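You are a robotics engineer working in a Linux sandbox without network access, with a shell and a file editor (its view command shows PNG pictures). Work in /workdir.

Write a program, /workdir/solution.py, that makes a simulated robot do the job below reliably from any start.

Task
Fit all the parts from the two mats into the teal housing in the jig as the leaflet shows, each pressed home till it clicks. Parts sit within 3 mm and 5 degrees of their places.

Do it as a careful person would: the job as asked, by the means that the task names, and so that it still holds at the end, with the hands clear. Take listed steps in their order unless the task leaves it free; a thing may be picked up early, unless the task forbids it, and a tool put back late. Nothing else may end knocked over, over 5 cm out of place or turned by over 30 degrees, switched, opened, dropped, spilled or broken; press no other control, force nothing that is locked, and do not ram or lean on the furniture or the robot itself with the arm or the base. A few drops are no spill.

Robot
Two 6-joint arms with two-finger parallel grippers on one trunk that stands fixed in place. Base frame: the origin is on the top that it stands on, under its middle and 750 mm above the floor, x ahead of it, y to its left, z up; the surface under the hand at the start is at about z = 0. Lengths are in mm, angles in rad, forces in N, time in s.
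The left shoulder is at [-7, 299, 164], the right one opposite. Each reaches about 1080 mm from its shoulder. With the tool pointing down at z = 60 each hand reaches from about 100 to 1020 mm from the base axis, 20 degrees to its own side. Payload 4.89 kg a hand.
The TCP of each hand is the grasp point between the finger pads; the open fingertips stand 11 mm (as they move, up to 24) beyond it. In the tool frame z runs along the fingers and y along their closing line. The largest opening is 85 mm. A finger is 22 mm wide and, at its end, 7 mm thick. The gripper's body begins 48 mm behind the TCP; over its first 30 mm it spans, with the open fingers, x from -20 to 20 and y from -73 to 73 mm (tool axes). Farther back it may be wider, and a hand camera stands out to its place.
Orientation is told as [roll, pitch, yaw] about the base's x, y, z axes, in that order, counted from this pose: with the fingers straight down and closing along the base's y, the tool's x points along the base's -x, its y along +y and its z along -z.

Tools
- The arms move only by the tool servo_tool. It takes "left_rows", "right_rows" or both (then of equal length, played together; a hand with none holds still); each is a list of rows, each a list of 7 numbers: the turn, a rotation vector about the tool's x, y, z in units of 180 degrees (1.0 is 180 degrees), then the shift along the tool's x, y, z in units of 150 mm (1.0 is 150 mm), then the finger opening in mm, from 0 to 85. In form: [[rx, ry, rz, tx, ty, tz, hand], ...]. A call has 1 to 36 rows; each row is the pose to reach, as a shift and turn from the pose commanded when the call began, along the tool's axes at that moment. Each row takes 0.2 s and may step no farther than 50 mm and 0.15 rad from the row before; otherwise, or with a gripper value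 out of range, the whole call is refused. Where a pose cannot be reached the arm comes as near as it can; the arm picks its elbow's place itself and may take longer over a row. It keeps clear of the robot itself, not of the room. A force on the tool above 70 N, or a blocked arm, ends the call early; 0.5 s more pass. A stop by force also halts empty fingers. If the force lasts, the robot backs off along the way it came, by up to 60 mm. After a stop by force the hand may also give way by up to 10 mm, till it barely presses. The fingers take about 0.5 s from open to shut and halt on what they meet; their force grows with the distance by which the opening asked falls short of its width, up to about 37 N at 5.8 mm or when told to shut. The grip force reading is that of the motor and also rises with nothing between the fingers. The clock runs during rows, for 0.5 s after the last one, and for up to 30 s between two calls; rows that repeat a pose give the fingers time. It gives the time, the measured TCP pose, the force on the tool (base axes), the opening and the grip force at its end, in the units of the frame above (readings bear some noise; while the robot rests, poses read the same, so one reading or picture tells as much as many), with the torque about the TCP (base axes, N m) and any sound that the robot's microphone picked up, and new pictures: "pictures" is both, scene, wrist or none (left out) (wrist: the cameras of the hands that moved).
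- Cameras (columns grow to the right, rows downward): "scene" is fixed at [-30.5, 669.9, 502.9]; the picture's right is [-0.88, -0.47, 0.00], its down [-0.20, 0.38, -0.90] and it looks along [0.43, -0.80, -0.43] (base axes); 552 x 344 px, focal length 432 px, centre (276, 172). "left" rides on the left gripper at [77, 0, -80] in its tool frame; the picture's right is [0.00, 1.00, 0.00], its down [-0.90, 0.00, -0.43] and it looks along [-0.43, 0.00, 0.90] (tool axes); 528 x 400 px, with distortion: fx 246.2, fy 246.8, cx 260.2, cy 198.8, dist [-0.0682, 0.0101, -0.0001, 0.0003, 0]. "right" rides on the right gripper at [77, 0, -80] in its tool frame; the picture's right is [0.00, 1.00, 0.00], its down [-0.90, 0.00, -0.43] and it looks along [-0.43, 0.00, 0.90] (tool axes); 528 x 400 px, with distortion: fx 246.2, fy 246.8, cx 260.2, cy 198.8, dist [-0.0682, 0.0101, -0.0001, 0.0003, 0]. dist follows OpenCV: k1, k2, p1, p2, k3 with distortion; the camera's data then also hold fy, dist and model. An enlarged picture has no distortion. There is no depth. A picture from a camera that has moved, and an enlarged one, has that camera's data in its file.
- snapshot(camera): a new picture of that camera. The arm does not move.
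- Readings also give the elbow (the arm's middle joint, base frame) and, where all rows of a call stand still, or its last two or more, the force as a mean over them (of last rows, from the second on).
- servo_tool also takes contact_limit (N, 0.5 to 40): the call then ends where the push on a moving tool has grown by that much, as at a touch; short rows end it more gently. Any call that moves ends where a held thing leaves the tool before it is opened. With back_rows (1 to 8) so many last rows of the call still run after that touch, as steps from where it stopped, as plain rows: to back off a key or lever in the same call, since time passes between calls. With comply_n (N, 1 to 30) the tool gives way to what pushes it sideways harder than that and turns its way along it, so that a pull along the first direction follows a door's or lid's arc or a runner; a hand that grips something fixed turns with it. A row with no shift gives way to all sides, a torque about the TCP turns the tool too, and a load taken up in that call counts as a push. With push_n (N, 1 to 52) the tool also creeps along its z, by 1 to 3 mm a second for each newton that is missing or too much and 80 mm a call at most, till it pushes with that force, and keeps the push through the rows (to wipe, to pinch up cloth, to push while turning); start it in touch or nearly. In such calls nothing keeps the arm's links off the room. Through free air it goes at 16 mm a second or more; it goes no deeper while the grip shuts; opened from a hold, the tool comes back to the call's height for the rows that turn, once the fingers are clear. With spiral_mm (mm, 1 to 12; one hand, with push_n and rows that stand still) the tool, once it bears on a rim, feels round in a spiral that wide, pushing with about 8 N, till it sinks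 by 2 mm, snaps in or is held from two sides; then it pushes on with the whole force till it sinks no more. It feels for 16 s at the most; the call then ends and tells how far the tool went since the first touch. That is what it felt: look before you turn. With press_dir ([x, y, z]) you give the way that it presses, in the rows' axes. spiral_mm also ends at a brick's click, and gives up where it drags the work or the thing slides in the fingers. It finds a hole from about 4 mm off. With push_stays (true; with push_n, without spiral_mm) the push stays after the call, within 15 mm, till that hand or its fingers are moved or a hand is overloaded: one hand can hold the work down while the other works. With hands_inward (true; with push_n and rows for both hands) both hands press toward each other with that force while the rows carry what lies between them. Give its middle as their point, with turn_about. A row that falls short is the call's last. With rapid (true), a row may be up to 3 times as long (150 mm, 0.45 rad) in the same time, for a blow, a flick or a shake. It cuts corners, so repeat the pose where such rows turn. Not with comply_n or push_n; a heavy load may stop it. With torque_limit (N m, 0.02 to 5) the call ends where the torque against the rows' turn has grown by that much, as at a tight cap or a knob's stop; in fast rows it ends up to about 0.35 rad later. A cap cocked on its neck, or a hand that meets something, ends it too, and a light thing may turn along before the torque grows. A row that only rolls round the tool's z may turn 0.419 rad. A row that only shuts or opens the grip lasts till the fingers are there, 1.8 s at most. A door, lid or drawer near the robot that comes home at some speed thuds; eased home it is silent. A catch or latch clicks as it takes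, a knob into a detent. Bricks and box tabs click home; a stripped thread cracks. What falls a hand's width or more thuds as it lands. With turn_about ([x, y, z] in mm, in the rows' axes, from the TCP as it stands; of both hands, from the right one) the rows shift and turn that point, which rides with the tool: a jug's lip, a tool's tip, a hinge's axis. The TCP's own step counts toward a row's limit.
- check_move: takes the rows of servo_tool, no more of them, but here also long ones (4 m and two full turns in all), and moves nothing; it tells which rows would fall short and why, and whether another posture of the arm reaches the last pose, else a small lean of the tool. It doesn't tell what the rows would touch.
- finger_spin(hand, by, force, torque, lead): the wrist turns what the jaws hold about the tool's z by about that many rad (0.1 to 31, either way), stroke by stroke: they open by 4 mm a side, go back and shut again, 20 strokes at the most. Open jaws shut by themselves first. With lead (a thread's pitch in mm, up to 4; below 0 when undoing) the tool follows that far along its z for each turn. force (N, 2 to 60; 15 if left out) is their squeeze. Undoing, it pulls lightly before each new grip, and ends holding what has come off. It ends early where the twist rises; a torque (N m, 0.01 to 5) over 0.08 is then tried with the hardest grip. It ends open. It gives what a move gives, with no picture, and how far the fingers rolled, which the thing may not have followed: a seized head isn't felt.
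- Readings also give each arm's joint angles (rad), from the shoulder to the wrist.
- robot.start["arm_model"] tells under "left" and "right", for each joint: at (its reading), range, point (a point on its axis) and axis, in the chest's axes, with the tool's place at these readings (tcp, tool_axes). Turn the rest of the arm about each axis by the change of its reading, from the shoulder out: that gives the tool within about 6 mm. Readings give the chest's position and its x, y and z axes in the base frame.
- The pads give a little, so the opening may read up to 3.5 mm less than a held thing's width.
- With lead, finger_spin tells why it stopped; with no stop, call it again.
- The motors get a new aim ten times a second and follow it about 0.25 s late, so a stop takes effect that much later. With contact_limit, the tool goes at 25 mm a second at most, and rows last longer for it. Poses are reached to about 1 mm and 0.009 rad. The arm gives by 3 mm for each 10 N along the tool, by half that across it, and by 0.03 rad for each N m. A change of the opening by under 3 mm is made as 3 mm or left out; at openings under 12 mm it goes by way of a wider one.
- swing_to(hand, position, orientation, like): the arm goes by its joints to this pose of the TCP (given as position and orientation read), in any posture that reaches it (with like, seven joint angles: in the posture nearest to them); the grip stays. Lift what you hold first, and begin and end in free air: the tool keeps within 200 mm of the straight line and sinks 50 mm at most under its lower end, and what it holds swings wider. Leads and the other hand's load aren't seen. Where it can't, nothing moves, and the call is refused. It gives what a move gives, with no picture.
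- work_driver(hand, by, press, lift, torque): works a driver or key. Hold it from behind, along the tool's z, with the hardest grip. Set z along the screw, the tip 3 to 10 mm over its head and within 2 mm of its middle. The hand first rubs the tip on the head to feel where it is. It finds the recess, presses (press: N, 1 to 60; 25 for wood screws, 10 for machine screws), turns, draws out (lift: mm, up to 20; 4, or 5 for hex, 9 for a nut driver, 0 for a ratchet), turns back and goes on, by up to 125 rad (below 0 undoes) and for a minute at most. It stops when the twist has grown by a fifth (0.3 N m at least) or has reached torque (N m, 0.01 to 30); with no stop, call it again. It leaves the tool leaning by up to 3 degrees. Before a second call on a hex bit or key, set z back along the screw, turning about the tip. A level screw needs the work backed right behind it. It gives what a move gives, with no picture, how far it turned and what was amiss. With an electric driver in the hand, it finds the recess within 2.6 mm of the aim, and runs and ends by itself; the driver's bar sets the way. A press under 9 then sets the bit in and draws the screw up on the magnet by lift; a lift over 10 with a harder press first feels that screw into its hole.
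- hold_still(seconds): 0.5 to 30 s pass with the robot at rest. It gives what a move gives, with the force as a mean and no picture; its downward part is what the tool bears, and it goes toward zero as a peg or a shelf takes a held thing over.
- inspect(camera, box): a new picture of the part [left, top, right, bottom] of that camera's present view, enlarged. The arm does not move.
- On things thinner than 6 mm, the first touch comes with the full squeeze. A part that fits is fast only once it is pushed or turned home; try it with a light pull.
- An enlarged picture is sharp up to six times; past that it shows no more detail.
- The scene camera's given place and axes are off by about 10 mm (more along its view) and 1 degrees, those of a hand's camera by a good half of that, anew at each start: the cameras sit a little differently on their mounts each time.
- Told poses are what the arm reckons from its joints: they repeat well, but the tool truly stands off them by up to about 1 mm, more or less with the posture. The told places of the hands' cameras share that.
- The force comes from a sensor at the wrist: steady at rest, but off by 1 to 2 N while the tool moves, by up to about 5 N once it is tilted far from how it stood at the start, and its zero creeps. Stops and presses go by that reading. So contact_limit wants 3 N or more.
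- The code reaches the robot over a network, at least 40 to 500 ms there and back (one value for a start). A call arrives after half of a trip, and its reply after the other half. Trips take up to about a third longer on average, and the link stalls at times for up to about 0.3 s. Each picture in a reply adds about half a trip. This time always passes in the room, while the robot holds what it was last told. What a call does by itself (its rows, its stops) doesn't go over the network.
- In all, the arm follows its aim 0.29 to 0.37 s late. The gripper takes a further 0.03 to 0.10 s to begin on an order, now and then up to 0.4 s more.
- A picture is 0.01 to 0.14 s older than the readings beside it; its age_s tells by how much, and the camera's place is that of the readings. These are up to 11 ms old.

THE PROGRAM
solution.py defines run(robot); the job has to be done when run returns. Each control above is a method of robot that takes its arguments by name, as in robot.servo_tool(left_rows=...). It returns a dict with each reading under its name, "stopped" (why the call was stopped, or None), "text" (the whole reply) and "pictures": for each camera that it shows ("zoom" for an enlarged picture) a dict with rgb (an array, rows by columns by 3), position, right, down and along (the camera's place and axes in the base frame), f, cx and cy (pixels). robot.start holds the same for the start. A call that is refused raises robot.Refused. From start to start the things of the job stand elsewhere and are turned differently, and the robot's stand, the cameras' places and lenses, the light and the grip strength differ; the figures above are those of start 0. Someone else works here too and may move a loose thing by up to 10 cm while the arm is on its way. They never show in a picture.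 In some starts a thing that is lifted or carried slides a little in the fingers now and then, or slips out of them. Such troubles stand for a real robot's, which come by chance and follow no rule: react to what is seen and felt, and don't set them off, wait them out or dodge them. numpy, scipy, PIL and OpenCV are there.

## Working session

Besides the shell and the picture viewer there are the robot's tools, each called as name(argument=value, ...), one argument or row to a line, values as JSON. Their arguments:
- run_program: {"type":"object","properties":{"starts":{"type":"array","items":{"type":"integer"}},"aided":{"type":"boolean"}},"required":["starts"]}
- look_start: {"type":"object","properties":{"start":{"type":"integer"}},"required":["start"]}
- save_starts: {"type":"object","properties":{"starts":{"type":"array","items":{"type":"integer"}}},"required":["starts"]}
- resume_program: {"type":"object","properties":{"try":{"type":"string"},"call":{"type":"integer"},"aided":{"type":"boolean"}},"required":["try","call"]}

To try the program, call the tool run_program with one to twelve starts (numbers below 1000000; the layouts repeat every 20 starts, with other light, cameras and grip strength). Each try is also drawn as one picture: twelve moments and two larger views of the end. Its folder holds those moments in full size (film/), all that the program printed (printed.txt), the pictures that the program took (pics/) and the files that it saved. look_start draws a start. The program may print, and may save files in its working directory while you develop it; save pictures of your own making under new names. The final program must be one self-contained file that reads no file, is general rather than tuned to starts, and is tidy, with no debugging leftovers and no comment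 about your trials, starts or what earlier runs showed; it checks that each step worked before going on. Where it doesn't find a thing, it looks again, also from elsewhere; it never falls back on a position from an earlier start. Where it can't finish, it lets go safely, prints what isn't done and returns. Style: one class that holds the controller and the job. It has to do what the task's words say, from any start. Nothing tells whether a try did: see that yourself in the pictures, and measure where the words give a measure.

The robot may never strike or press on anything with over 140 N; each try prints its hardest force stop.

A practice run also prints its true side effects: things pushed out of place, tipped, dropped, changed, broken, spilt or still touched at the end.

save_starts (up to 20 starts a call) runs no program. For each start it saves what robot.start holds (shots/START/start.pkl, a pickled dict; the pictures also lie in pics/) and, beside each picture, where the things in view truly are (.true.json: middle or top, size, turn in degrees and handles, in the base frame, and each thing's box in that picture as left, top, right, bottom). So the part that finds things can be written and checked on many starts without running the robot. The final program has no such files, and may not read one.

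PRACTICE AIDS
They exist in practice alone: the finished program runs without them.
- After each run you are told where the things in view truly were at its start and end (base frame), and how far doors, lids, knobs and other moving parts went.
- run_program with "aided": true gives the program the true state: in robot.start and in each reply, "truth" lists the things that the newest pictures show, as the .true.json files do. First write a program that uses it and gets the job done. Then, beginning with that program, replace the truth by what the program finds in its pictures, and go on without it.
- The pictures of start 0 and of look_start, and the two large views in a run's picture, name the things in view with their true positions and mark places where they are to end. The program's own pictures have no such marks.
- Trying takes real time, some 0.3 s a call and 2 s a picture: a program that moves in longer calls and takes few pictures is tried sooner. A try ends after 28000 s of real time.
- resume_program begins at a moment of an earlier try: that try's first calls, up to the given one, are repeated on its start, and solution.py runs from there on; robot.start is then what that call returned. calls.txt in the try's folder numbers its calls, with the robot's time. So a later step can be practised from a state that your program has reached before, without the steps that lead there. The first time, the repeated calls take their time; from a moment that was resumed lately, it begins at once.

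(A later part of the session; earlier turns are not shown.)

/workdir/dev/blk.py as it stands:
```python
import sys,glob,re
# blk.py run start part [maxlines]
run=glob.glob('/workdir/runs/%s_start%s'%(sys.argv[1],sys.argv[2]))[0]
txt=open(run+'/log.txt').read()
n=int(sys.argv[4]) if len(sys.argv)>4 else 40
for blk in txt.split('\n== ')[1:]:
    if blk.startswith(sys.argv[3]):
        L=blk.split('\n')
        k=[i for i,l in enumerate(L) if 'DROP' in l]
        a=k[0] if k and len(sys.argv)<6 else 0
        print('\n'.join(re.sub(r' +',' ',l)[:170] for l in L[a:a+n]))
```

run_program(
  starts=[40,53,42,54,44,56,46,57,48,58,59,55],
)

```text
start 40: the program ran to its end; ended at 1415 s after 873 calls; force stops 0; side effects: none; picture: runs/039_start40/film.png
truly, at the start (base frame, mm): main camera middle [362.0, 87.0, 15.0], turned -91.0 degrees; wide-angle camera middle [362.0, 141.0, 14.0], turned -91.0 degrees; earpiece speaker middle [363.0, 193.0, 14.0], turned -91.0 degrees; selfie camera middle [363.0, 241.0, 14.0], turned -91.0 degrees; headphone socket middle [285.0, 244.0, 14.0], turned -91.0 degrees; mainboard middle [388.0, -229.0, 13.0], turned -88.0 degrees; battery pack middle [274.0, 98.0, 14.0], turned -91.0 degrees; side key module middle [304.0, -264.0, 13.0], turned -88.0 degrees; aerial module middle [306.0, -312.0, 13.0], turned -88.0 degrees; buzzer motor middle [178.0, 145.0, 13.0], turned -91.0 degrees; loudspeaker middle [178.0, 89.0, 14.0], turned -91.0 degrees; charging board middle [198.0, -237.0, 14.0], turned -88.0 degrees; card reader middle [391.0, -296.0, 12.0], turned -88.0 degrees; shield can middle [393.0, -350.0, 12.0], turned -88.0 degrees; charging coil middle [285.0, 182.0, 12.0], turned -91.0 degrees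; link board middle [292.0, -217.0, 12.0], turned -88.0 degrees
truly, at the end (base frame, mm): main camera middle [375.0, -46.0, 15.0], turned -90.0 degrees; wide-angle camera middle [354.0, -46.0, 15.0], turned -90.0 degrees; earpiece speaker middle [380.0, -69.0, 14.0], turned -89.0 degrees; selfie camera middle [380.0, -86.0, 14.0], turned -90.0 degrees; headphone socket middle [378.0, -99.0, 14.0], turned -87.0 degrees; mainboard middle [354.0, -81.0, 13.0], turned -90.0 degrees; battery pack middle [301.0, -62.0, 14.0], turned -90.0 degrees; side key module middle [319.0, -98.0, 13.0], turned -89.0 degrees; aerial module middle [281.0, -98.0, 13.0], turned -90.0 degrees; buzzer motor middle [255.0, -45.0, 14.0], turned -90.0 degrees; loudspeaker middle [239.0, -48.0, 14.0], turned -91.0 degrees; charging board middle [245.0, -85.0, 14.0], turned -90.0 degrees; card reader middle [354.0, -69.0, 17.0], turned -89.0 degrees; shield can middle [354.0, -85.0, 17.0], turned -90.0 degrees; charging coil middle [303.0, -62.0, 18.0], turned -90.0 degrees; link board middle [301.0, -98.0, 17.0], turned -89.0 degrees
All parts clicked home.

start 53: the program ran to its end; ended at 1395 s after 944 calls; force stops 0; side effects: none; picture: runs/039_start53/film.png
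truly, at the start (base frame, mm): main camera middle [423.0, 274.0, 15.0], turned -57.0 degrees; wide-angle camera middle [393.0, 319.0, 14.0], turned -57.0 degrees; earpiece speaker middle [365.0, 363.0, 14.0], turned -57.0 degrees; selfie camera middle [339.0, 403.0, 14.0], turned -57.0 degrees; headphone socket middle [272.0, 362.0, 14.0], turned -57.0 degrees; mainboard middle [358.0, -122.0, 13.0], turned -69.0 degrees; battery pack middle [344.0, 234.0, 14.0], turned -57.0 degrees; side key module middle [289.0, -183.0, 13.0], turned -69.0 degrees; aerial module middle [306.0, -227.0, 13.0], turned -69.0 degrees; buzzer motor middle [238.0, 220.0, 13.0], turned -57.0 degrees; loudspeaker middle [269.0, 173.0, 14.0], turned -57.0 degrees; card reader middle [382.0, -186.0, 12.0], turned -69.0 degrees; shield can middle [401.0, -236.0, 12.0], turned -69.0 degrees; charging coil middle [306.0, 310.0, 12.0], turned -57.0 degrees; link board middle [262.0, -141.0, 12.0], turned -69.0 degrees; long cover plate middle [196.0, 285.0, 12.0], turned -57.0 degrees
truly, at the end (base frame, mm): main camera middle [375.0, 54.0, 15.0], turned -92.0 degrees; wide-angle camera middle [354.0, 54.0, 15.0], turned -90.0 degrees; earpiece speaker middle [380.0, 31.0, 14.0], turned -90.0 degrees; selfie camera middle [379.0, 14.0, 14.0], turned -90.0 degrees; mainboard middle [354.0, 19.0, 13.0], turned -90.0 degrees; battery pack middle [300.0, 38.0, 14.0], turned -90.0 degrees; aerial module middle [280.0, 2.0, 13.0], turned -90.0 degrees; buzzer motor middle [255.0, 55.0, 14.0], turned -90.0 degrees; loudspeaker middle [239.0, 53.0, 14.0], turned -90.0 degrees; charging board middle [245.0, 16.0, 14.0], turned -90.0 degrees; card reader middle [354.0, 31.0, 17.0], turned -91.0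 degrees; shield can middle [354.0, 15.0, 17.0], turned -91.0 degrees; charging coil middle [302.0, 38.0, 18.0], turned -90.0 degrees; link board middle [300.0, 3.0, 17.0], turned -90.0 degrees; short cover plate middle [377.0, 20.0, 18.0], turned -91.0 degrees; long cover plate middle [238.0, 30.0, 18.0], turned -90.0 degrees
All parts clicked home.

start 42: the program ran to its end; ended at 1114 s after 837 calls; force stops 0; side effects: none; picture: runs/039_start42/film.png
truly, at the start (base frame, mm): main camera middle [414.0, 160.0, 15.0], turned -80.0 degrees; wide-angle camera middle [405.0, 213.0, 14.0], turned -80.0 degrees; earpiece speaker middle [396.0, 265.0, 14.0], turned -80.0 degrees; selfie camera middle [388.0, 312.0, 14.0], turned -80.0 degrees; mainboard middle [351.0, -163.0, 13.0], turned -82.0 degrees; battery pack middle [325.0, 155.0, 14.0], turned -80.0 degrees; side key module middle [270.0, -206.0, 13.0], turned -82.0 degrees; aerial module middle [276.0, -254.0, 13.0], turned -82.0 degrees; buzzer motor middle [223.0, 185.0, 13.0], turned -80.0 degrees; loudspeaker middle [232.0, 130.0, 14.0], turned -80.0 degrees; charging board middle [163.0, -188.0, 14.0], turned -82.0 degrees; card reader middle [360.0, -231.0, 12.0], turned -82.0 degrees; shield can middle [367.0, -284.0, 12.0], turned -82.0 degrees; charging coil middle [321.0, 240.0, 12.0], turned -80.0 degrees; link board middle [254.0, -160.0, 12.0], turned -82.0 degrees; short cover plate middle [180.0, -269.0, 12.0], turned -82.0 degrees
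truly, at the end (base frame, mm): main camera middle [375.0, 4.0, 15.0], turned -90.0 degrees; wide-angle camera middle [354.0, 4.0, 15.0], turned -90.0 degrees; earpiece speaker middle [380.0, -19.0, 14.0], turned -90.0 degrees; selfie camera middle [380.0, -36.0, 14.0], turned -92.0 degrees; mainboard middle [354.0, -31.0, 13.0], turned -90.0 degrees; battery pack middle [301.0, -12.0, 14.0], turned -90.0 degrees; aerial module middle [281.0, -48.0, 13.0], turned -91.0 degrees; buzzer motor middle [255.0, 5.0, 14.0], turned -90.0 degrees; loudspeaker middle [239.0, 2.0, 14.0], turned -90.0 degrees; charging board middle [245.0, -35.0, 14.0], turned -90.0 degrees; card reader middle [354.0, -19.0, 17.0], turned -88.0 degrees; shield can middle [354.0, -36.0, 17.0], turned -89.0 degrees; charging coil middle [303.0, -12.0, 18.0], turned -90.0 degrees; link board middle [301.0, -48.0, 17.0], turned -89.0 degrees; short cover plate middle [378.0, -30.0, 18.0], turned -90.0 degrees; long cover plate middle [239.0, -20.0, 18.0], turned -89.0 degrees
All parts clicked home.

start 54: the program ran to its end; ended at 1237 s after 885 calls; force stops 0; side effects: none; picture: runs/039_start54/film.png
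truly, at the start (base frame, mm): main camera middle [397.0, 174.0, 15.0], turned -102.0 degrees; wide-angle camera middle [408.0, 227.0, 14.0], turned -102.0 degrees; earpiece speaker middle [419.0, 278.0, 14.0], turned -102.0 degrees; selfie camera middle [429.0, 325.0, 14.0], turned -102.0 degrees; mainboard middle [429.0, -198.0, 13.0], turned -113.0 degrees; battery pack middle [313.0, 202.0, 14.0], turned -102.0 degrees; side key module middle [337.0, -193.0, 13.0], turned -113.0 degrees; aerial module middle [318.0, -237.0, 13.0], turned -113.0 degrees; loudspeaker middle [217.0, 212.0, 14.0], turned -102.0 degrees; charging board middle [255.0, -122.0, 14.0], turned -113.0 degrees; card reader middle [402.0, -260.0, 12.0], turned -113.0 degrees; shield can middle [381.0, -310.0, 12.0], turned -113.0 degrees; charging coil middle [340.0, 283.0, 12.0], turned -102.0 degrees; link board middle [347.0, -145.0, 12.0], turned -113.0 degrees; short cover plate middle [228.0, -200.0, 12.0], turned -113.0 degrees; long cover plate middle [245.0, 344.0, 12.0], turned -102.0 degrees
truly, at the end (base frame, mm): main camera middle [375.0, 54.0, 15.0], turned -91.0 degrees; wide-angle camera middle [354.0, 54.0, 15.0], turned -90.0 degrees; earpiece speaker middle [380.0, 31.0, 14.0], turned -90.0 degrees; selfie camera middle [380.0, 13.0, 14.0], turned -90.0 degrees; mainboard middle [354.0, 19.0, 13.0], turned -90.0 degrees; battery pack middle [301.0, 38.0, 14.0], turned -90.0 degrees; aerial module middle [281.0, 2.0, 13.0], turned -90.0 degrees; buzzer motor middle [255.0, 55.0, 14.0], turned -91.0 degrees; loudspeaker middle [239.0, 52.0, 14.0], turned -92.0 degrees; charging board middle [245.0, 15.0, 14.0], turned -90.0 degrees; card reader middle [354.0,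 31.0, 17.0], turned -89.0 degrees; shield can middle [354.0, 14.0, 17.0], turned -90.0 degrees; charging coil middle [303.0, 38.0, 18.0], turned -90.0 degrees; link board middle [301.0, 2.0, 17.0], turned -89.0 degrees; short cover plate middle [378.0, 20.0, 18.0], turned -91.0 degrees; long cover plate middle [239.0, 30.0, 18.0], turned -90.0 degrees
All parts clicked home.

start 44: the program ran to its end; ended at 1427 s after 864 calls; force stops 0; side effects: none; picture: runs/039_start44/film.png
truly, at the start (base frame, mm): main camera middle [395.0, 87.0, 15.0], turned -86.0 degrees; wide-angle camera middle [392.0, 141.0, 14.0], turned -86.0 degrees; earpiece speaker middle [389.0, 193.0, 14.0], turned -86.0 degrees; selfie camera middle [386.0, 241.0, 14.0], turned -86.0 degrees; headphone socket middle [308.0, 238.0, 14.0], turned -86.0 degrees; mainboard middle [402.0, -221.0, 13.0], turned -91.0 degrees; battery pack middle [307.0, 91.0, 14.0], turned -86.0 degrees; side key module middle [315.0, -251.0, 13.0], turned -91.0 degrees; aerial module middle [314.0, -299.0, 13.0], turned -91.0 degrees; loudspeaker middle [211.0, 76.0, 14.0], turned -86.0 degrees; charging board middle [212.0, -216.0, 14.0], turned -91.0 degrees; card reader middle [400.0, -289.0, 12.0], turned -91.0 degrees; shield can middle [399.0, -343.0, 12.0], turned -91.0 degrees; charging coil middle [311.0, 176.0, 12.0], turned -86.0 degrees; link board middle [307.0, -203.0, 12.0], turned -91.0 degrees; short cover plate middle [216.0, -298.0, 12.0], turned -91.0 degrees
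truly, at the end (base frame, mm): main camera middle [375.0, -46.0, 15.0], turned -91.0 degrees; wide-angle camera middle [354.0, -46.0, 15.0], turned -90.0 degrees; earpiece speaker middle [380.0, -69.0, 14.0], turned -88.0 degrees; selfie camera middle [379.0, -87.0, 14.0], turned -90.0 degrees; headphone socket middle [377.0, -99.0, 14.0], turned -90.0 degrees; mainboard middle [354.0, -81.0, 13.0], turned -90.0 degrees; battery pack middle [300.0, -62.0, 14.0], turned -90.0 degrees; side key module middle [319.0, -98.0, 13.0], turned -90.0 degrees; aerial module middle [280.0, -98.0, 13.0], turned -90.0 degrees; buzzer motor middle [255.0, -45.0, 14.0], turned -90.0 degrees; loudspeaker middle [239.0, -48.0, 14.0], turned -90.0 degrees; charging board middle [245.0, -85.0, 14.0], turned -90.0 degrees; card reader middle [354.0, -69.0, 17.0], turned -91.0 degrees; shield can middle [354.0, -86.0, 17.0], turned -90.0 degrees; charging coil middle [302.0, -62.0, 18.0], turned -90.0 degrees; link board middle [300.0, -98.0, 17.0], turned -90.0 degrees
All parts clicked home.

start 56: the program ran to its end; ended at 1260 s after 815 calls; force stops 0; side effects: none; picture: runs/039_start56/film.png
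truly, at the start (base frame, mm): main camera middle [342.0, 151.0, 15.0], turned -101.0 degrees; wide-angle camera middle [352.0, 205.0, 14.0], turned -101.0 degrees; earpiece speaker middle [362.0, 256.0, 14.0], turned -101.0 degrees; selfie camera middle [371.0, 303.0, 14.0], turned -101.0 degrees; headphone socket middle [295.0, 319.0, 14.0], turned -101.0 degrees; mainboard middle [447.0, -170.0, 13.0], turned -100.0 degrees; battery pack middle [258.0, 178.0, 14.0], turned -101.0 degrees; side key module middle [357.0, -186.0, 13.0], turned -100.0 degrees; loudspeaker middle [161.0, 186.0, 14.0], turned -101.0 degrees; charging board middle [261.0, -135.0, 14.0], turned -100.0 degrees; card reader middle [435.0, -237.0, 12.0], turned -100.0 degrees; shield can middle [425.0, -290.0, 12.0], turned -100.0 degrees; charging coil middle [283.0, 258.0, 12.0], turned -101.0 degrees; link board middle [356.0, -137.0, 12.0], turned -100.0 degrees; short cover plate middle [252.0, -217.0, 12.0], turned -100.0 degrees; long cover plate middle [186.0, 317.0, 12.0], turned -101.0 degrees
truly, at the end (base frame, mm): main camera middle [375.0, 54.0, 15.0], turned -91.0 degrees; wide-angle camera middle [354.0, 54.0, 15.0], turned -90.0 degrees; earpiece speaker middle [380.0, 31.0, 14.0], turned -88.0 degrees; selfie camera middle [380.0, 14.0, 14.0], turned -87.0 degrees; mainboard middle [354.0, 19.0, 13.0], turned -91.0 degrees; battery pack middle [301.0, 38.0, 14.0], turned -90.0 degrees; side key module middle [319.0, 3.0, 13.0], turned -90.0 degrees; aerial module middle [281.0, 3.0, 13.0], turned -91.0 degrees; buzzer motor middle [255.0, 55.0, 14.0], turned -90.0 degrees; loudspeaker middle [239.0, 53.0, 14.0], turned -90.0 degrees; charging board middle [245.0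, 16.0, 14.0], turned -90.0 degrees; card reader middle [355.0, 31.0, 17.0], turned -88.0 degrees; charging coil middle [303.0, 38.0, 18.0], turned -90.0 degrees; link board middle [301.0, 3.0, 17.0], turned -89.0 degrees; short cover plate middle [378.0, 20.0, 18.0], turned -91.0 degrees; long cover plate middle [239.0, 30.0, 18.0], turned -90.0 degrees
All parts clicked home.

start 46: the program ran to its end; ended at 1682 s after 1066 calls; force stops 0; side effects: none; picture: runs/039_start46/film.png
truly, at the start (base frame, mm): main camera middle [422.0, 193.0, 15.0], turned -95.0 degrees; wide-angle camera middle [427.0, 246.0, 14.0], turned -95.0 degrees; earpiece speaker middle [431.0, 298.0, 14.0], turned -95.0 degrees; selfie camera middle [434.0, 346.0, 14.0], turned -95.0 degrees; headphone socket middle [357.0, 354.0, 14.0], turned -95.0 degrees; mainboard middle [359.0, -129.0, 13.0], turned -106.0 degrees; battery pack middle [335.0, 209.0, 14.0], turned -95.0 degrees; side key module middle [267.0, -136.0, 13.0], turned -106.0 degrees; aerial module middle [254.0, -182.0, 13.0], turned -106.0 degrees; buzzer motor middle [243.0, 263.0, 13.0], turned -95.0 degrees; loudspeaker middle [239.0, 207.0, 14.0], turned -95.0 degrees; charging coil middle [352.0, 292.0, 12.0], turned -95.0 degrees; link board middle [271.0, -87.0, 12.0], turned -106.0 degrees; long cover plate middle [249.0, 341.0, 12.0], turned -95.0 degrees; leaflet middle [614.0, 30.0, 133.0], turned -90.0 degrees; scuffed housing middle [473.0, 30.0, 5.0], turned 3.0 degrees
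truly, at the end (base frame, mm): main camera middle [375.0, 54.0, 15.0], turned -90.0 degrees; wide-angle camera middle [354.0, 54.0, 15.0], turned -91.0 degrees; earpiece speaker middle [380.0, 31.0, 14.0], turned -92.0 degrees; selfie camera middle [379.0, 14.0, 14.0], turned -88.0 degrees; battery pack middle [300.0, 38.0, 14.0], turned -89.0 degrees; aerial module middle [280.0, 2.0, 13.0], turned -90.0 degrees; buzzer motor middle [255.0, 55.0, 14.0], turned -90.0 degrees; loudspeaker middle [239.0, 52.0, 14.0], turned -91.0 degrees; charging board middle [245.0, 15.0, 14.0], turned -90.0 degrees; charging coil middle [302.0, 38.0, 18.0], turned -90.0 degrees; link board middle [300.0, 2.0, 17.0], turned -89.0 degrees; long cover plate middle [238.0, 30.0, 18.0], turned -90.0 degrees
All parts clicked home.

start 57: the program ran to its end; ended at 1464 s after 837 calls; force stops 0; side effects: none; picture: runs/039_start57/film.png
truly, at the start (base frame, mm): main camera middle [421.0, 119.0, 15.0], turned -85.0 degrees; wide-angle camera middle [416.0, 173.0, 14.0], turned -85.0 degrees; earpiece speaker middle [411.0, 225.0, 14.0], turned -85.0 degrees; selfie camera middle [407.0, 272.0, 14.0], turned -85.0 degrees; mainboard middle [403.0, -232.0, 13.0], turned -84.0 degrees; battery pack middle [333.0, 121.0, 14.0], turned -85.0 degrees; side key module middle [321.0, -273.0, 13.0], turned -84.0 degrees; aerial module middle [326.0, -321.0, 13.0], turned -84.0 degrees; loudspeaker middle [238.0, 102.0, 14.0], turned -85.0 degrees; charging board middle [214.0, -252.0, 14.0], turned -84.0 degrees; card reader middle [410.0, -300.0, 12.0], turned -84.0 degrees; shield can middle [415.0, -354.0, 12.0], turned -84.0 degrees; charging coil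 middle [335.0, 205.0, 12.0], turned -85.0 degrees; link board middle [306.0, -226.0, 12.0], turned -84.0 degrees; short cover plate middle [228.0, -333.0, 12.0], turned -84.0 degrees; long cover plate middle [225.0, 235.0, 12.0], turned -85.0 degrees
truly, at the end (base frame, mm): main camera middle [375.0, -46.0, 15.0], turned -90.0 degrees; wide-angle camera middle [354.0, -46.0, 15.0], turned -90.0 degrees; earpiece speaker middle [380.0, -69.0, 14.0], turned -90.0 degrees; selfie camera middle [380.0, -87.0, 14.0], turned -90.0 degrees; mainboard middle [354.0, -81.0, 13.0], turned -90.0 degrees; battery pack middle [301.0, -62.0, 14.0], turned -90.0 degrees; aerial module middle [281.0, -98.0, 13.0], turned -89.0 degrees; buzzer motor middle [255.0, -45.0, 14.0], turned -90.0 degrees; loudspeaker middle [239.0, -48.0, 14.0], turned -90.0 degrees; charging board middle [245.0, -85.0, 14.0], turned -90.0 degrees; charging coil middle [303.0, -62.0, 18.0], turned -90.0 degrees; link board middle [301.0, -98.0, 17.0], turned -90.0 degrees; long cover plate middle [239.0, -70.0, 18.0], turned -90.0 degrees
All parts clicked home.

start 48: the program ran to its end; ended at 1149 s after 858 calls; force stops 0; side effects: none; picture: runs/039_start48/film.png
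truly, at the start (base frame, mm): main camera middle [375.0, 175.0, 15.0], turned -96.0 degrees; wide-angle camera middle [381.0, 229.0, 14.0], turned -96.0 degrees; earpiece speaker middle [387.0, 280.0, 14.0], turned -96.0 degrees; selfie camera middle [392.0, 328.0, 14.0], turned -96.0 degrees; mainboard middle [453.0, -142.0, 13.0], turned -87.0 degrees; battery pack middle [289.0, 195.0, 14.0], turned -96.0 degrees; side key module middle [369.0, -179.0, 13.0], turned -87.0 degrees; aerial module middle [372.0, -227.0, 13.0], turned -87.0 degrees; buzzer motor middle [198.0, 251.0, 13.0], turned -96.0 degrees; loudspeaker middle [192.0, 196.0, 14.0], turned -96.0 degrees; charging board middle [263.0, -153.0, 14.0], turned -87.0 degrees; card reader middle [457.0, -210.0, 12.0], turned -87.0 degrees; shield can middle [460.0, -264.0, 12.0], turned -87.0 degrees; charging coil middle [308.0, 277.0, 12.0], turned -96.0 degrees; link board middle [356.0, -132.0, 12.0], turned -87.0 degrees; short cover plate middle [274.0, -235.0, 12.0], turned -87.0 degrees
truly, at the end (base frame, mm): main camera middle [375.0, 54.0, 15.0], turned -90.0 degrees; wide-angle camera middle [354.0, 54.0, 15.0], turned -90.0 degrees; earpiece speaker middle [380.0, 31.0, 14.0], turned -88.0 degrees; selfie camera middle [380.0, 14.0, 14.0], turned -92.0 degrees; mainboard middle [354.0, 19.0, 13.0], turned -90.0 degrees; battery pack middle [301.0, 38.0, 14.0], turned -90.0 degrees; aerial module middle [281.0, 2.0, 13.0], turned -90.0 degrees; buzzer motor middle [255.0, 55.0, 14.0], turned -90.0 degrees; loudspeaker middle [239.0, 53.0, 14.0], turned -90.0 degrees; charging board middle [245.0, 16.0, 14.0], turned -90.0 degrees; card reader middle [354.0, 31.0, 17.0], turned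 -90.0 degrees; shield can middle [354.0, 15.0, 17.0], turned -90.0 degrees; charging coil middle [303.0, 38.0, 18.0], turned -90.0 degrees; link board middle [301.0, 3.0, 17.0], turned -91.0 degrees; short cover plate middle [378.0, 20.0, 18.0], turned -91.0 degrees; long cover plate middle [239.0, 30.0, 18.0], turned -90.0 degrees
All parts clicked home.

start 58: the program ran to its end; ended at 1344 s after 829 calls; force stops 0; side effects: none; picture: runs/039_start58/film.png
truly, at the start (base frame, mm): main camera middle [396.0, 124.0, 15.0], turned -92.0 degrees; wide-angle camera middle [398.0, 178.0, 14.0], turned -92.0 degrees; earpiece speaker middle [400.0, 230.0, 14.0], turned -92.0 degrees; selfie camera middle [402.0, 278.0, 14.0], turned -92.0 degrees; headphone socket middle [324.0, 283.0, 14.0], turned -92.0 degrees; mainboard middle [424.0, -185.0, 13.0], turned -85.0 degrees; battery pack middle [308.0, 137.0, 14.0], turned -92.0 degrees; side key module middle [341.0, -224.0, 13.0], turned -85.0 degrees; aerial module middle [345.0, -272.0, 13.0], turned -85.0 degrees; buzzer motor middle [214.0, 187.0, 13.0], turned -92.0 degrees; loudspeaker middle [212.0, 132.0, 14.0], turned -92.0 degrees; charging board middle [235.0, -201.0, 14.0], turned -85.0 degrees; card reader middle [429.0, -253.0, 12.0], turned -85.0 degrees; shield can middle [434.0, -307.0, 12.0], turned -85.0 degrees; charging coil middle [322.0, 221.0, 12.0], turned -92.0 degrees; link board middle [327.0, -177.0, 12.0], turned -85.0 degrees
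truly, at the end (base frame, mm): battery pack middle [301.0, -12.0, 14.0], turned -90.0 degrees; aerial module middle [281.0, -47.0, 13.0], turned -90.0 degrees; buzzer motor middle [255.0, 5.0, 14.0], turned -91.0 degrees; loudspeaker middle [239.0, 3.0, 14.0], turned -89.0 degrees; charging board middle [245.0, -34.0, 14.0], turned -91.0 degrees; charging coil middle [303.0, -12.0, 18.0], turned -90.0 degrees; link board middle [301.0, -47.0, 17.0], turned -89.0 degrees; long cover plate middle [239.0, -20.0, 18.0], turned -90.0 degrees
All parts clicked home.

start 59: the program ran to its end; ended at 1320 s after 865 calls; force stops 0; side effects: none; picture: runs/039_start59/film.png
truly, at the start (base frame, mm): main camera middle [380.0, 192.0, 15.0], turned -82.0 degrees; wide-angle camera middle [372.0, 245.0, 14.0], turned -82.0 degrees; earpiece speaker middle [365.0, 297.0, 14.0], turned -82.0 degrees; selfie camera middle [359.0, 345.0, 14.0], turned -82.0 degrees; headphone socket middle [281.0, 336.0, 14.0], turned -82.0 degrees; mainboard middle [294.0, -105.0, 13.0], turned -62.0 degrees; battery pack middle [291.0, 190.0, 14.0], turned -82.0 degrees; side key module middle [233.0, -173.0, 13.0], turned -62.0 degrees; aerial module middle [255.0, -216.0, 13.0], turned -62.0 degrees; buzzer motor middle [190.0, 223.0, 13.0], turned -82.0 degrees; loudspeaker middle [197.0, 167.0, 14.0], turned -82.0 degrees; charging board middle [126.0, -193.0, 14.0], turned -62.0 degrees; charging coil middle [290.0, 275.0, 12.0], turned -82.0 degrees; link board middle [202.0, -135.0, 12.0], turned -62.0 degrees; short cover plate middle [169.0, -263.0, 12.0], turned -62.0 degrees; long cover plate middle [179.0, 300.0, 12.0], turned -82.0 degrees
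truly, at the end (base frame, mm): battery pack middle [300.0, 38.0, 14.0], turned -90.0 degrees; aerial module middle [280.0, 2.0, 13.0], turned -90.0 degrees; buzzer motor middle [255.0, 55.0, 14.0], turned -90.0 degrees; loudspeaker middle [239.0, 52.0, 14.0], turned -90.0 degrees; charging board middle [245.0, 15.0, 14.0], turned -90.0 degrees; charging coil middle [302.0, 38.0, 18.0], turned -90.0 degrees; link board middle [300.0, 2.0, 17.0], turned -90.0 degrees; long cover plate middle [239.0, 30.0, 18.0], turned -90.0 degrees
All parts clicked home.

start 55: the program ran to its end; ended at 1943 s after 2259 calls; force stops 0; side effects: none; picture: runs/039_start55/film.png
truly, at the start (base frame, mm): main camera middle [294.0, 672.0, 15.0], turned -104.0 degrees; wide-angle camera middle [308.0, 724.0, 14.0], turned -104.0 degrees; earpiece speaker middle [321.0, 774.0, 14.0], turned -104.0 degrees; selfie camera middle [333.0, 821.0, 14.0], turned -104.0 degrees; headphone socket middle [258.0, 842.0, 14.0], turned -104.0 degrees; mainboard middle [342.0, 360.0, 13.0], turned -81.0 degrees; battery pack middle [211.0, 703.0, 14.0], turned -104.0 degrees; side key module middle [261.0, 315.0, 13.0], turned -81.0 degrees; aerial module middle [269.0, 268.0, 13.0], turned -81.0 degrees; loudspeaker middle [116.0, 718.0, 14.0], turned -104.0 degrees; charging board middle [154.0, 331.0, 14.0], turned -81.0 degrees; card reader middle [352.0, 292.0, 12.0], turned -81.0 degrees; shield can middle [360.0, 239.0, 12.0], turned -81.0 degrees; charging coil middle [242.0, 782.0, 12.0], turned -104.0 degrees; link board middle [244.0, 361.0, 12.0], turned -81.0 degrees; short cover plate middle [172.0, 251.0, 12.0], turned -81.0 degrees
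truly, at the end (base frame, mm): main camera middle [375.0, 554.0, 15.0], turned -90.0 degrees; wide-angle camera middle [354.0, 554.0, 15.0], turned -90.0 degrees; earpiece speaker middle [380.0, 531.0, 14.0], turned -90.0 degrees; selfie camera middle [379.0, 514.0, 14.0], turned -90.0 degrees; headphone socket middle [377.0, 501.0, 14.0], turned -90.0 degrees; mainboard middle [354.0, 519.0, 13.0], turned -90.0 degrees; battery pack middle [300.0, 538.0, 14.0], turned -90.0 degrees; aerial module middle [280.0, 502.0, 13.0], turned -89.0 degrees; buzzer motor middle [255.0, 555.0, 14.0], turned -88.0 degrees; loudspeaker middle [239.0, 552.0, 14.0], turned -90.0 degrees; charging board middle [245.0, 515.0, 14.0], turned -90.0 degrees; card reader middle [354.0, 531.0, 17.0], turned -90.0 degrees; shield can middle [354.0, 515.0, 17.0], turned -91.0 degrees; charging coil middle [302.0, 538.0, 18.0], turned -90.0 degrees; link board middle [300.0, 502.0, 17.0], turned -91.0 degrees; short cover plate middle [378.0, 520.0, 18.0], turned -91.0 degrees
All parts clicked home.
```

```bash
cd /workdir && cp -r src dev/src_039 && cat dev/ev.py | head -30; python3 dev/ev.py 039 | cut -c1-260
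```

```text
import sys,glob,re
for p in sys.argv[1:]:
  for d in sorted(glob.glob('/workdir/runs/%s*'%p)):
    try: t=open(d+'/log.txt').read()
    except: continue
    out=[]
    for blk in t.split('\n== ')[1:]:
        name=re.match(r'[a-z\- ]+',blk).group(0).strip()
        n=dict(peaks=blk.count('peaks'),grip=blk.count('  grip '),slid=blk.count('slid'),press=blk.count('  press'),left=blk.count('left the tool'))
        ok='True' in blk.split('RESULT')[-1]
        s=''.join(' %s%d'%(k,v) for k,v in n.items() if v>(0 if k in('slid','left') else 1))
        if s or not ok: out.append(name+s+('' if ok else ' FAILED'))
    print(d.split('/')[-1],'; '.join(out))
039_start40 selfie camera grip2 left1; link board grip2 slid1
039_start42 
039_start44 charging coil slid1; link board slid1; short cover grip2 left1
039_start46 earpiece slid1; headphone socket slid7 press8; short cover slid1
039_start48 aerial slid1; side key slid2
039_start53 side key slid1; battery grip2 left1; short cover slid1
039_start54 main camera slid1 press2; battery slid1 press2; link board slid1
039_start55 loudspeaker slid1; link board peaks3 grip2 slid2; long cover slid1
039_start56 link board slid1
039_start57 charging board left1; charging coil left1
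039_start58 headphone socket slid1 press2
039_start59 long cover slid1
```

```bash
cd /workdir; ls; ls src dev; wc -l src/*; python3 dev/blk.py 039 46 headphone 80 all
```

```text
__pycache__
dev
pics
runs
shots
solution.py
src
start0
dev:
a.png
b.png
blk.py
brief.sh
build.sh
cal0.pkl
cal1.py
col1.pkl
col1.py
col2.py
drops.py
e1.py
e2.py
e3.py
e4.py
e5.py
e6.py
e7.py
ed.py
ev.py
face1.py
face2.py
face3.py
fails.py
fit1.npy
fit1.py
fit2.npy
fit2.py
fscan.py
geo.py
hous2.py
hous_v.png
jig.py
lay.py
lay2.py
leaf0.png
leaf1.png
leaf2.png
lib.py
m_left0.png
m_left1.png
m_scene0.png
m_scene1.png
model0.py
mont.py
multi.py
parts0.py
parts1.pkl
parts1.py
parts2.py
parts_t.png
rim.py
show.py
sil.py
spots.py
src_021
src_031
src_035
src_037
src_039
sum.sh
v.py
zb.py
zb2.py
zb3.py
zb4.py

src:
00_head.py
20_vision.py
30_motion.py
40_job.py
80_debug.py
90_tail.py
  163 src/00_head.py
  311 src/20_vision.py
  311 src/30_motion.py
  559 src/40_job.py
   66 src/80_debug.py
    5 src/90_tail.py
 1415 total
headphone socket 586.90 c381
 look #63 c384 1.00 [355.62 354.65 15.89] deg[-0.1 0.6 -4.3]
 cost 7.78 direct True spare 10
 again #64 c389 0.90 [355.44 354.76 15.91] deg[ 0.1 -0.9 -4.2]
 support 10.54 0.64 0.59 0.00
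 grasp [ 0. 0. 20.13] deg[0. 0. 0.] 8.00
 settle 2 [-0.27 0.1 -0.31]
 bite 4.13 False -0.50
 grip 7.90 36.00 [-0.1, 0.3, -0.4] c395
 inhand #65 c399 0.60 [0.43 0.63 0.38] deg[-0. 1.6 -0.1]
 lower 8.59 None
 settle 3 [ 0.18 -0.13 -0.09]
 release [ 0.15 -0.13 8.5 ] deg[ 0. -0.2 0.3] [-0.5, 0.5, 0.2]
 look #66 c408 1.00 [376.82 0.91 17.39] deg[-1.1 0.7 0.6]
 lies [ 0.34 -1.25 0.81] deg[-1.1 0.7 0.4] miss 1.36
 poke [ 0. 3.53 25.8 ] 0.30 0
 settle 2 [-0.23 -0.24 -0.3 ]
 press 2.6:-0 1.4:2 1.1:5 0.5:8 -0.1:10 -0.2:14 -0.2:16 -0.3:22 -0.3:25 -0.4:30 c423
 look #67 c427 1.00 [376.85 1.33 18.09] deg[ 0.9 -0.3 0.3]
 lies [ 0.37 -0.83 1.51] deg[ 0.9 -0.4 0.1] miss 0.92
 poke [ 0. 3.53 25.8 ] 0.30 0
 slid [-0.08 -0.53 0.18] deg[-0.2 -0. 0.3] [-1.4 -0.5 2.8] 
 poke [ 0. 3.53 25.8 ] 0.30 0
 settle 2 [-0.08 0.08 -0.39]
 press 2.4:0 1.2:2 1.0:5 0.7:8 0.2:12 0.1:14 0.0:20 0.0:22 -0.1:25 -0.1:30 c451
 look #68 c455 0.98 [376.29 1.63 17.78] deg[ 0.9 -0.6 -0.6]
 lies [-0.19 -0.53 1.19] deg[ 0.9 -0.7 -0.8] miss 0.68
 poke [ 0. 3.53 25.8 ] 0.30 0
 slid [-0.27 -0.32 0.12] deg[-0.1 0.1 -0.1] [-0.8 0.5 4.2] 
 poke [ 0. 3.53 25.8 ] 0.30 0
 settle 0 [-0.11 -0.15 -0.17]
 press 1.6:-0 1.3:2 1.1:5 0.6:8 0.1:11 0.1:16 0.0:19 -0.1:22 -0.1:27 c476
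 look #69 c480 1.00 [375.54 2.21 17.71] deg[ 1.2 -0.4 -1.6]
 lies [-0.94 0.06 1.12] deg[ 1.2 -0.5 -1.9] miss 1.10
 poke [ 0. 3.53 25.8 ] 0.30 0
 slid [0.09 0.3 0.24] deg[-0.1 -0.1 -0. ] [-0.4 0. 3.1] 
 poke [ 0. 3.53 25.8 ] 0.30 0
 settle 2 [0.15 0.31 0.22]
 press 2.6:-0 1.4:2 1.0:5 0.3:7 -0.1:10 -0.2:14 0.2:17 0.1:22 0.0:25 0.0:31 c504
 look #70 c508 1.00 [376.12 1.48 17.93] deg[ 1.1 -0.5 -1.2]
 lies [-0.36 -0.68 1.34] deg[ 1.1 -0.5 -1.5] miss 0.99
 poke [ 0. 3.53 25.8 ] 0.30 0
 slid [-0.18 -0.15 -0.06] deg[-0. -0.1 0.1] [-0.5 0.9 3.2] 
 poke [ 0. 3.53 25.8 ] 0.30 0
 settle 3 [0.2 0.11 0.42]
 press 1.9:0 1.4:1 1.2:6 0.8:7 0.3:11 0.2:14 0.1:16 0.0:22 -0.1:25 -0.1:30 c533
 look #71 c537 1.00 [375.66 2.13 17.95] deg[ 1.1 -0.6 -1.2]
 lies [-0.81 -0.03 1.37] deg[ 1.1 -0.7 -1.4] miss 0.94
 poke [ 0. 3.53 25.8 ] 0.30 0
 slid [0.16 0.38 0.37] deg[ 0.1 -0.3 0.1] [0.2 0.5 3.4] 
 poke [ 0. 3.53 25.8 ] 0.30 0
 settle 0 [ 0.14 0.1 -0.15]
 press 1.4:0 1.1:3 0.9:5 0.2:8 0.1:12 -0.1:17 -0.1:20 -0.2:22 -0.3:28 c558
 look #72 c562 1.00 [375.97 1.17 17.72] deg[ 1. -0.7 -1.1]
 lies [-0.51 -0.98 1.13] deg[ 1. -0.7 -1.3] miss 1.30
 poke [ 0. 3.53 25.8 ] 0.30 0
 slid [ 0.03 0.09 -0.41] deg[-0. -0.1 0.2] [0.3 0.8 3.7] 
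 poke [ 0. 3.53 25.8 ] 0.30 0
 settle 3 [-0.08 -0.28 -0.35]
 press 2.3:-1 1.3:2 1.1:5 0.8:8 0.2:11 0.1:16 0.0:19 0.0:21 -0.1:27 -0.1:30 c587
 look #73 c591 1.00 [375.97 2.17 17.83] deg[ 1.1 -0.3 -0.6]
 lies [-0.51 0.01 1.25] deg[ 1.1 -0.4 -0.8] miss 0.58
 poke [ 0. 3.53 25.8 ] 0.30 0
 slid [0.17 0.35 0.16] deg[-0.2 -0. 0.1] [ 0.3 -0.1 3.4] 
 poke [ 0. 3.53 25.8 ] 0.30 0
 settle 1 [ 0.12 -0.35 0.33]
 press 1.9:0 1.5:2 1.0:6 0.7:8 -0.2:11snap c609
 look #74 c613 1.00 [375.78 2.08 16.69] deg[ 1. -0.5 -1.9]
 lies [-0.7 -0.07 0.11] deg[ 1. -0.6 -2.1] miss 0.92
RESULT headphone socket True
```

```bash
cd /workdir; cat src/00_head.py
```

```text
"""Fits the phone parts from the two mats into the housing in the jig, in the leaflet's order.

Lengths are in mm. Every thing has its own frame: the housing's lies in the middle of its floor
with x toward the camera end, a part's in the middle of its top face with the axes it has when
fitted. Things are located by fitting their drawn edges to enlarged hand-camera pictures.
"""
from contextlib import suppress
from functools import cache
from itertools import product
from types import SimpleNamespace as Record

import cv2
import numpy as np
from scipy.spatial.transform import Rotation

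COLOURS = {
    'silver': (200, 200, 195), 'black': (40, 40, 40), 'grey': (140, 140, 142),
    'slate': (100, 102, 104), 'white': (235, 235, 225), 'gold': (225, 180, 80),
    'brass': (170, 135, 55), 'copper': (190, 110, 55), 'red': (175, 45, 40),
    'blue': (55, 85, 155), 'green': (50, 135, 80), 'cream': (190, 185, 140),
    'teal': (60, 160, 150),
}

# name, size, corner radius, colour, place of its underside in the housing, marks on its top.
# A mark is x, y, length, width, corner radius, colour (None: any) and height; a disc has a
# corner radius of half its length.
PARTS = [
    ('charging board', (28, 39, 3.4), 1.2, 'blue', (-63, -14.5, 0), [
        (5.5, 11.5, 7, 7, 0, 'black', 0.15), (9.5, -13, 5, 9, 0, 'black', 0.1),
        (-8, -12, 3.95, 3.95, 2, 'gold', 0.1), (-10, 4.3, 8, 8.8, 1.2, 'silver', 1.8)]),
    ('mainboard', (26, 46, 3.5), 1.2, 'green', (46, -11, 0), [
        (0, 12, 16.7, 17.7, 0, 'white', 0.1), (0, 12, 15.5, 16.5, 0, 'green', 0),
        (0, -4.5, 20.6, 12.6, 0, 'gold', 0.1), (0, -4.5, 19.4, 11.4, 0, 'green', 0),
        (0, -4.5, 8, 8, 0, 'black', 0.15), (0, 12, 4, 12, 0, 'black', 0.1),
        (-8, -16.5, 5, 9, 0, 'black', 0.1)]),
    ('wide-angle camera', (14, 14, 6.3), 1.2, 'gold', (46, 24, 0), [
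        (1.3, 0, 9.55, 9.55, 4.8, 'black', 0.1), (1.3, 0, 5.92, 5.92, 3, None, 0.15),
        (-5.5, 0, 2.2, 10, 0, 'black', 0.1)]),
    ('main camera', (18, 18, 7.2), 1.2, 'silver', (67, 24, 0), [
        (1.3, 0, 13.54, 13.54, 6.8, 'black', 0.1), (1.3, 0, 8.36, 8.36, 4.2, None, 0.15),
        (-7.5, 0, 2.2, 14, 0, 'black', 0.1)]),
    ('earpiece', (10, 18, 5), 1.2, 'black', (72, 1, 0), [
        (1.4, 0, 4.8, 14, 1.6, 'grey', 0.1), (-3.2, 3, 2.4, 3.2, 0.4, 'gold', 0.1),
        (-3.2, -3, 2.4, 3.2, 0.4, 'gold', 0.1)]),
    ('selfie camera', (11, 11, 5), 1.2, 'grey', (71.5, -16.5, 0), [
        (1.3, 0, 6.57, 6.57, 3.3, 'black', 0.1), (1.3, 0, 4.06, 4.06, 2.1, None, 0.15),
        (-4, 0, 2.2, 7, 0, 'black', 0.1)]),
    ('headphone socket', (15, 8, 5), 1.2, 'silver', (69.5, -29, 0), [
        (4.1, 0, 6, 5.2, 0.7, 'black', 0.1), (-5.4, 0, 2.6, 6.4, 0, 'black', 0.1)]),
    ('buzzer', (10, 16, 4.6), 1.2, 'silver', (-53, 25, 0), [
        (0, 2.25, 7.2, 8.5, 0.8, 'grey', 0.1), (0, -5.25, 7.2, 3.5, 0.6, 'red', 0.1)]),
    ('loudspeaker', (16, 21, 5), 1.2, 'black', (-69, 22.5, 0), [
        (2.6, 0, 8.4, 17, 1.8, 'grey', 0.1), (-6.2, 3, 2.4, 3.2, 0.4, 'gold', 0.1),
        (-6.2, -3, 2.4, 3.2, 0.4, 'gold', 0.1)]),
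    ('aerial', (33, 12.5, 3), 1.2, 'cream', (-27.5, -27.75, 0), [
        (12, 0, 4.75, 4.75, 2.4, 'brass', 0.1),
        *((x, 0, 1.4, 9, 0, 'copper', 0.1) for x in (5.7, -0.3, -6.3, -12.3)),
        *((x, 1.5, 1.4, 6, 0, 'copper', 0.1) for x in (2.7, -3.3, -9.3))]),
    ('side key', (34, 12.5, 3), 1.2, 'copper', (11, -27.75, 0), [
        (0, 4.2, 30, 2.4, 0, 'black', 0.1),
        *((x, -1.5, 5.9, 5.9, 3, 'silver', 0.2) for x in (11, 2, -11))]),
    ('shield can', (20, 12, 2.8), 1.2, 'copper', (46, -15.5, 3.5), [
        (6.25, 0, 4.5, 9, 0.5, 'black', 0.1)]),
    ('card reader', (16, 17, 3), 1.2, 'silver', (46, 1, 3.5), [
        (0, 0, 10, 12, 0, 'grey', 0.05), (0, 2.5, 5, 4, 0.6, 'gold', 0.1)]),
    ('battery', (73, 52, 5.6), 1.2, 'slate', (-7.5, 8, 0), [
        (31.5, 0, 8, 50, 0.5, 'gold', 0.1), (2, 0, 45, 41, 5, 'white', 0.1),
        (2, 0, 43.7, 39.7, 5, 'slate', 0)]),
    ('charging coil', (44, 40, 1.5), 4.5, 'black', (-5.5, 8, 5.6), [
        (-3, 0, 34.7, 34.7, 17.4, 'copper', 0.1), (-3, 0, 16, 16, 8, 'black', 0),
        (19, -0.1, 3.5, 11.3, 0, 'gold', 0.1)]),
    ('link board', (98.6, 9, 1.2), 1, 'copper', (-7.75, -27.5, 3.5), [
        (45.5, 0, 7.6, 9, 0.8, 'silver', 1.5), (-45.5, 0, 7.6, 9, 0.8, 'blue', 1.5)]),
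    ('short cover', (19.3, 42, 1.2), 2, 'silver', (69.7, -10, 5.5), [
        (-6.7, 15, 2.45, 2.45, 1.25, None, 0), (-7.1, -6, 2.45, 2.45, 1.25, None, 0),
        (1, -9.4, 6.7, 14.7, 1.5, 'black', 0.3)]),
    ('long cover', (20.7, 62, 1.2), 2, 'silver', (-69.2, 0, 5.5), [
        (6.2, 8.55, 2.45, 2.45, 1.25, None, 0), (-4.8, 8.55, 2.45, 2.45, 1.25, None, 0),
        (1, -13.9, 7.2, 21.8, 2, 'grey', 0.3)]),
]

HOUSING = (164, 78, 8)
HOUSING_FLOOR = 11.5
POCKET_PLAY = 0.6
RIB_TOP = 1.4
JIG_PLATE = (0, 0, 192, 114, 4)
HOUSING_INSIDE = (0, 0, 160.8, 74.8, 8)
# What stands in the empty housing and around it, as x, y, length, width, corner radius and top,
# each drawn over the ones before it.
RELIEF = [
    (*JIG_PLATE, -1.3), (0, 0, 182, 92, 0, 3.2), (0, 0, 164, 78, 9.5, 8), (*HOUSING_INSIDE, 0),
    (79.4, -10, 2, 42, 0, 5.5), (-79.4, 0, 2, 62, 0, 5.5),
    *((x, y, 3.2, 3.2, 1.6, 7.6) for x, y in ((63, 5), (62.6, -16), (-63, 8.6), (-74, 8.6))),
]
RELIEF_SCALE, RELIEF_SPAN = 4, 130
JIG_MARKS = [(86, 0, 8.5, 92, 0, 'red', 0), (-86, 0, 8.5, 92, 0, 'red', 0),
             (0, 0, 157, 70, 6, 'silver', 0)]
# The heights on which a loose part can lie: its stand, the mat, the table.
SUPPORTS = (11, 3, 0)
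# How a part that has fallen may lean, as turns about its own axes.
LEANS = [angle * axis for angle in (0.45, -0.45, 0.9, -0.9) for axis in np.eye(3)[:2]]

HANDS = ('left', 'right')
DOWN = np.diag([-1.0, 1.0, -1.0, 1.0])
TIP_REACH = ((0, 12, 20, 30, 40, 55, 70, 85), (23.6, 24.1, 23.9, 23.4, 22.3, 19.7, 16.0, 10.6))
WRIST_OFFSET = 135
REACH = (260, 880)
HAND_OUTLINE = [(x, side * y, z) for side in (1, -1) for x, y, z in (
    (20, 73, -48), (-20, 73, -48), (100, 25, -70), (-55, 0, -100), (50, 50, -240), (-50, 50, -240))]
# The leaflet leans back from a line at least this far behind the housing's middle.
LEAFLET_GAP = 200
TRAVEL = 56
# How far short of the end of its reach the arm should stay: by choice, and at the least.
SPARES = (10, 2)
GRIP_DEPTH = 3.8
PITCHES = (0, 0.15, -0.15, 0.3, -0.3, 0.45, -0.45, 0.6, -0.6)
# An overturned part is taken with the hand pitched as low as the camera allows, and put down so.
TIPPED = 1.15
REST_HEIGHT = 1.2
PIXEL_NOISE = 0.3
HAZE = 20


class Assembler:
    """Controls both arms and carries out the leaflet's steps."""

    def __init__(self, robot):
        self.robot = robot
        self.reading = robot.start
        self.aims = {hand: self.tool(hand) for hand in HANDS}
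        self.openings = {hand: min(85.0, self.reading[hand + '_opening']) for hand in HANDS}
        self.lenses = {hand: robot.start['pictures'][hand] for hand in HANDS}
        self.mounts = {hand: np.linalg.inv(self.tool(hand)) @ self.camera_pose(self.lenses[hand])
                       for hand in HANDS}
        self.offsets = {hand: np.zeros(7) for hand in HANDS}
        self.jig = None
        self.housings = {}
        self.fitted = []
        self.parked = set()
        self.scans = []
        self.proofs = []
        self.held = None
        self.clicked = False
        self.tipping_yaw = 0.0
        self.parts = [self.describe(*entry) for entry in PARTS]
        self.relief = np.full((2 * RELIEF_SCALE * RELIEF_SPAN,) * 2, -HOUSING_FLOOR, np.float32)
        for *shape, top in RELIEF:
            self.stamp(self.relief, shape, top)

    def describe(self, name, size, corner, colour, place, marks):
        """A part as it lies top up, with its bare faces: the same part on its back or side."""
        part = Record(name=name, size=np.array(size, float), colour=COLOURS[colour], place=place,
                      marks=marks, home=self.pose((*place[:2], place[2] + size[2])),
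                      edges=self.part_edges(size, corner, colour, marks), up='top',
                      stand=None, leads=[], last_seen=None, failures=[], misses=[])
        length, width, height = size
        height += max([mark[6] for mark in marks if mark[3] == width], default=0)
        sizes = {(length, width, height), (length, height, width), (width, height, length)}
        part.faces = [Record(**dict(vars(part), size=np.array(size, float), marks=[],
                                    edges=self.part_edges(size, 1.0, colour, []),
                                    up='side' if size[2] > height else 'back'))
                      for size in sorted(sizes) if size[2] < 10 * size[1]]
        return part
```

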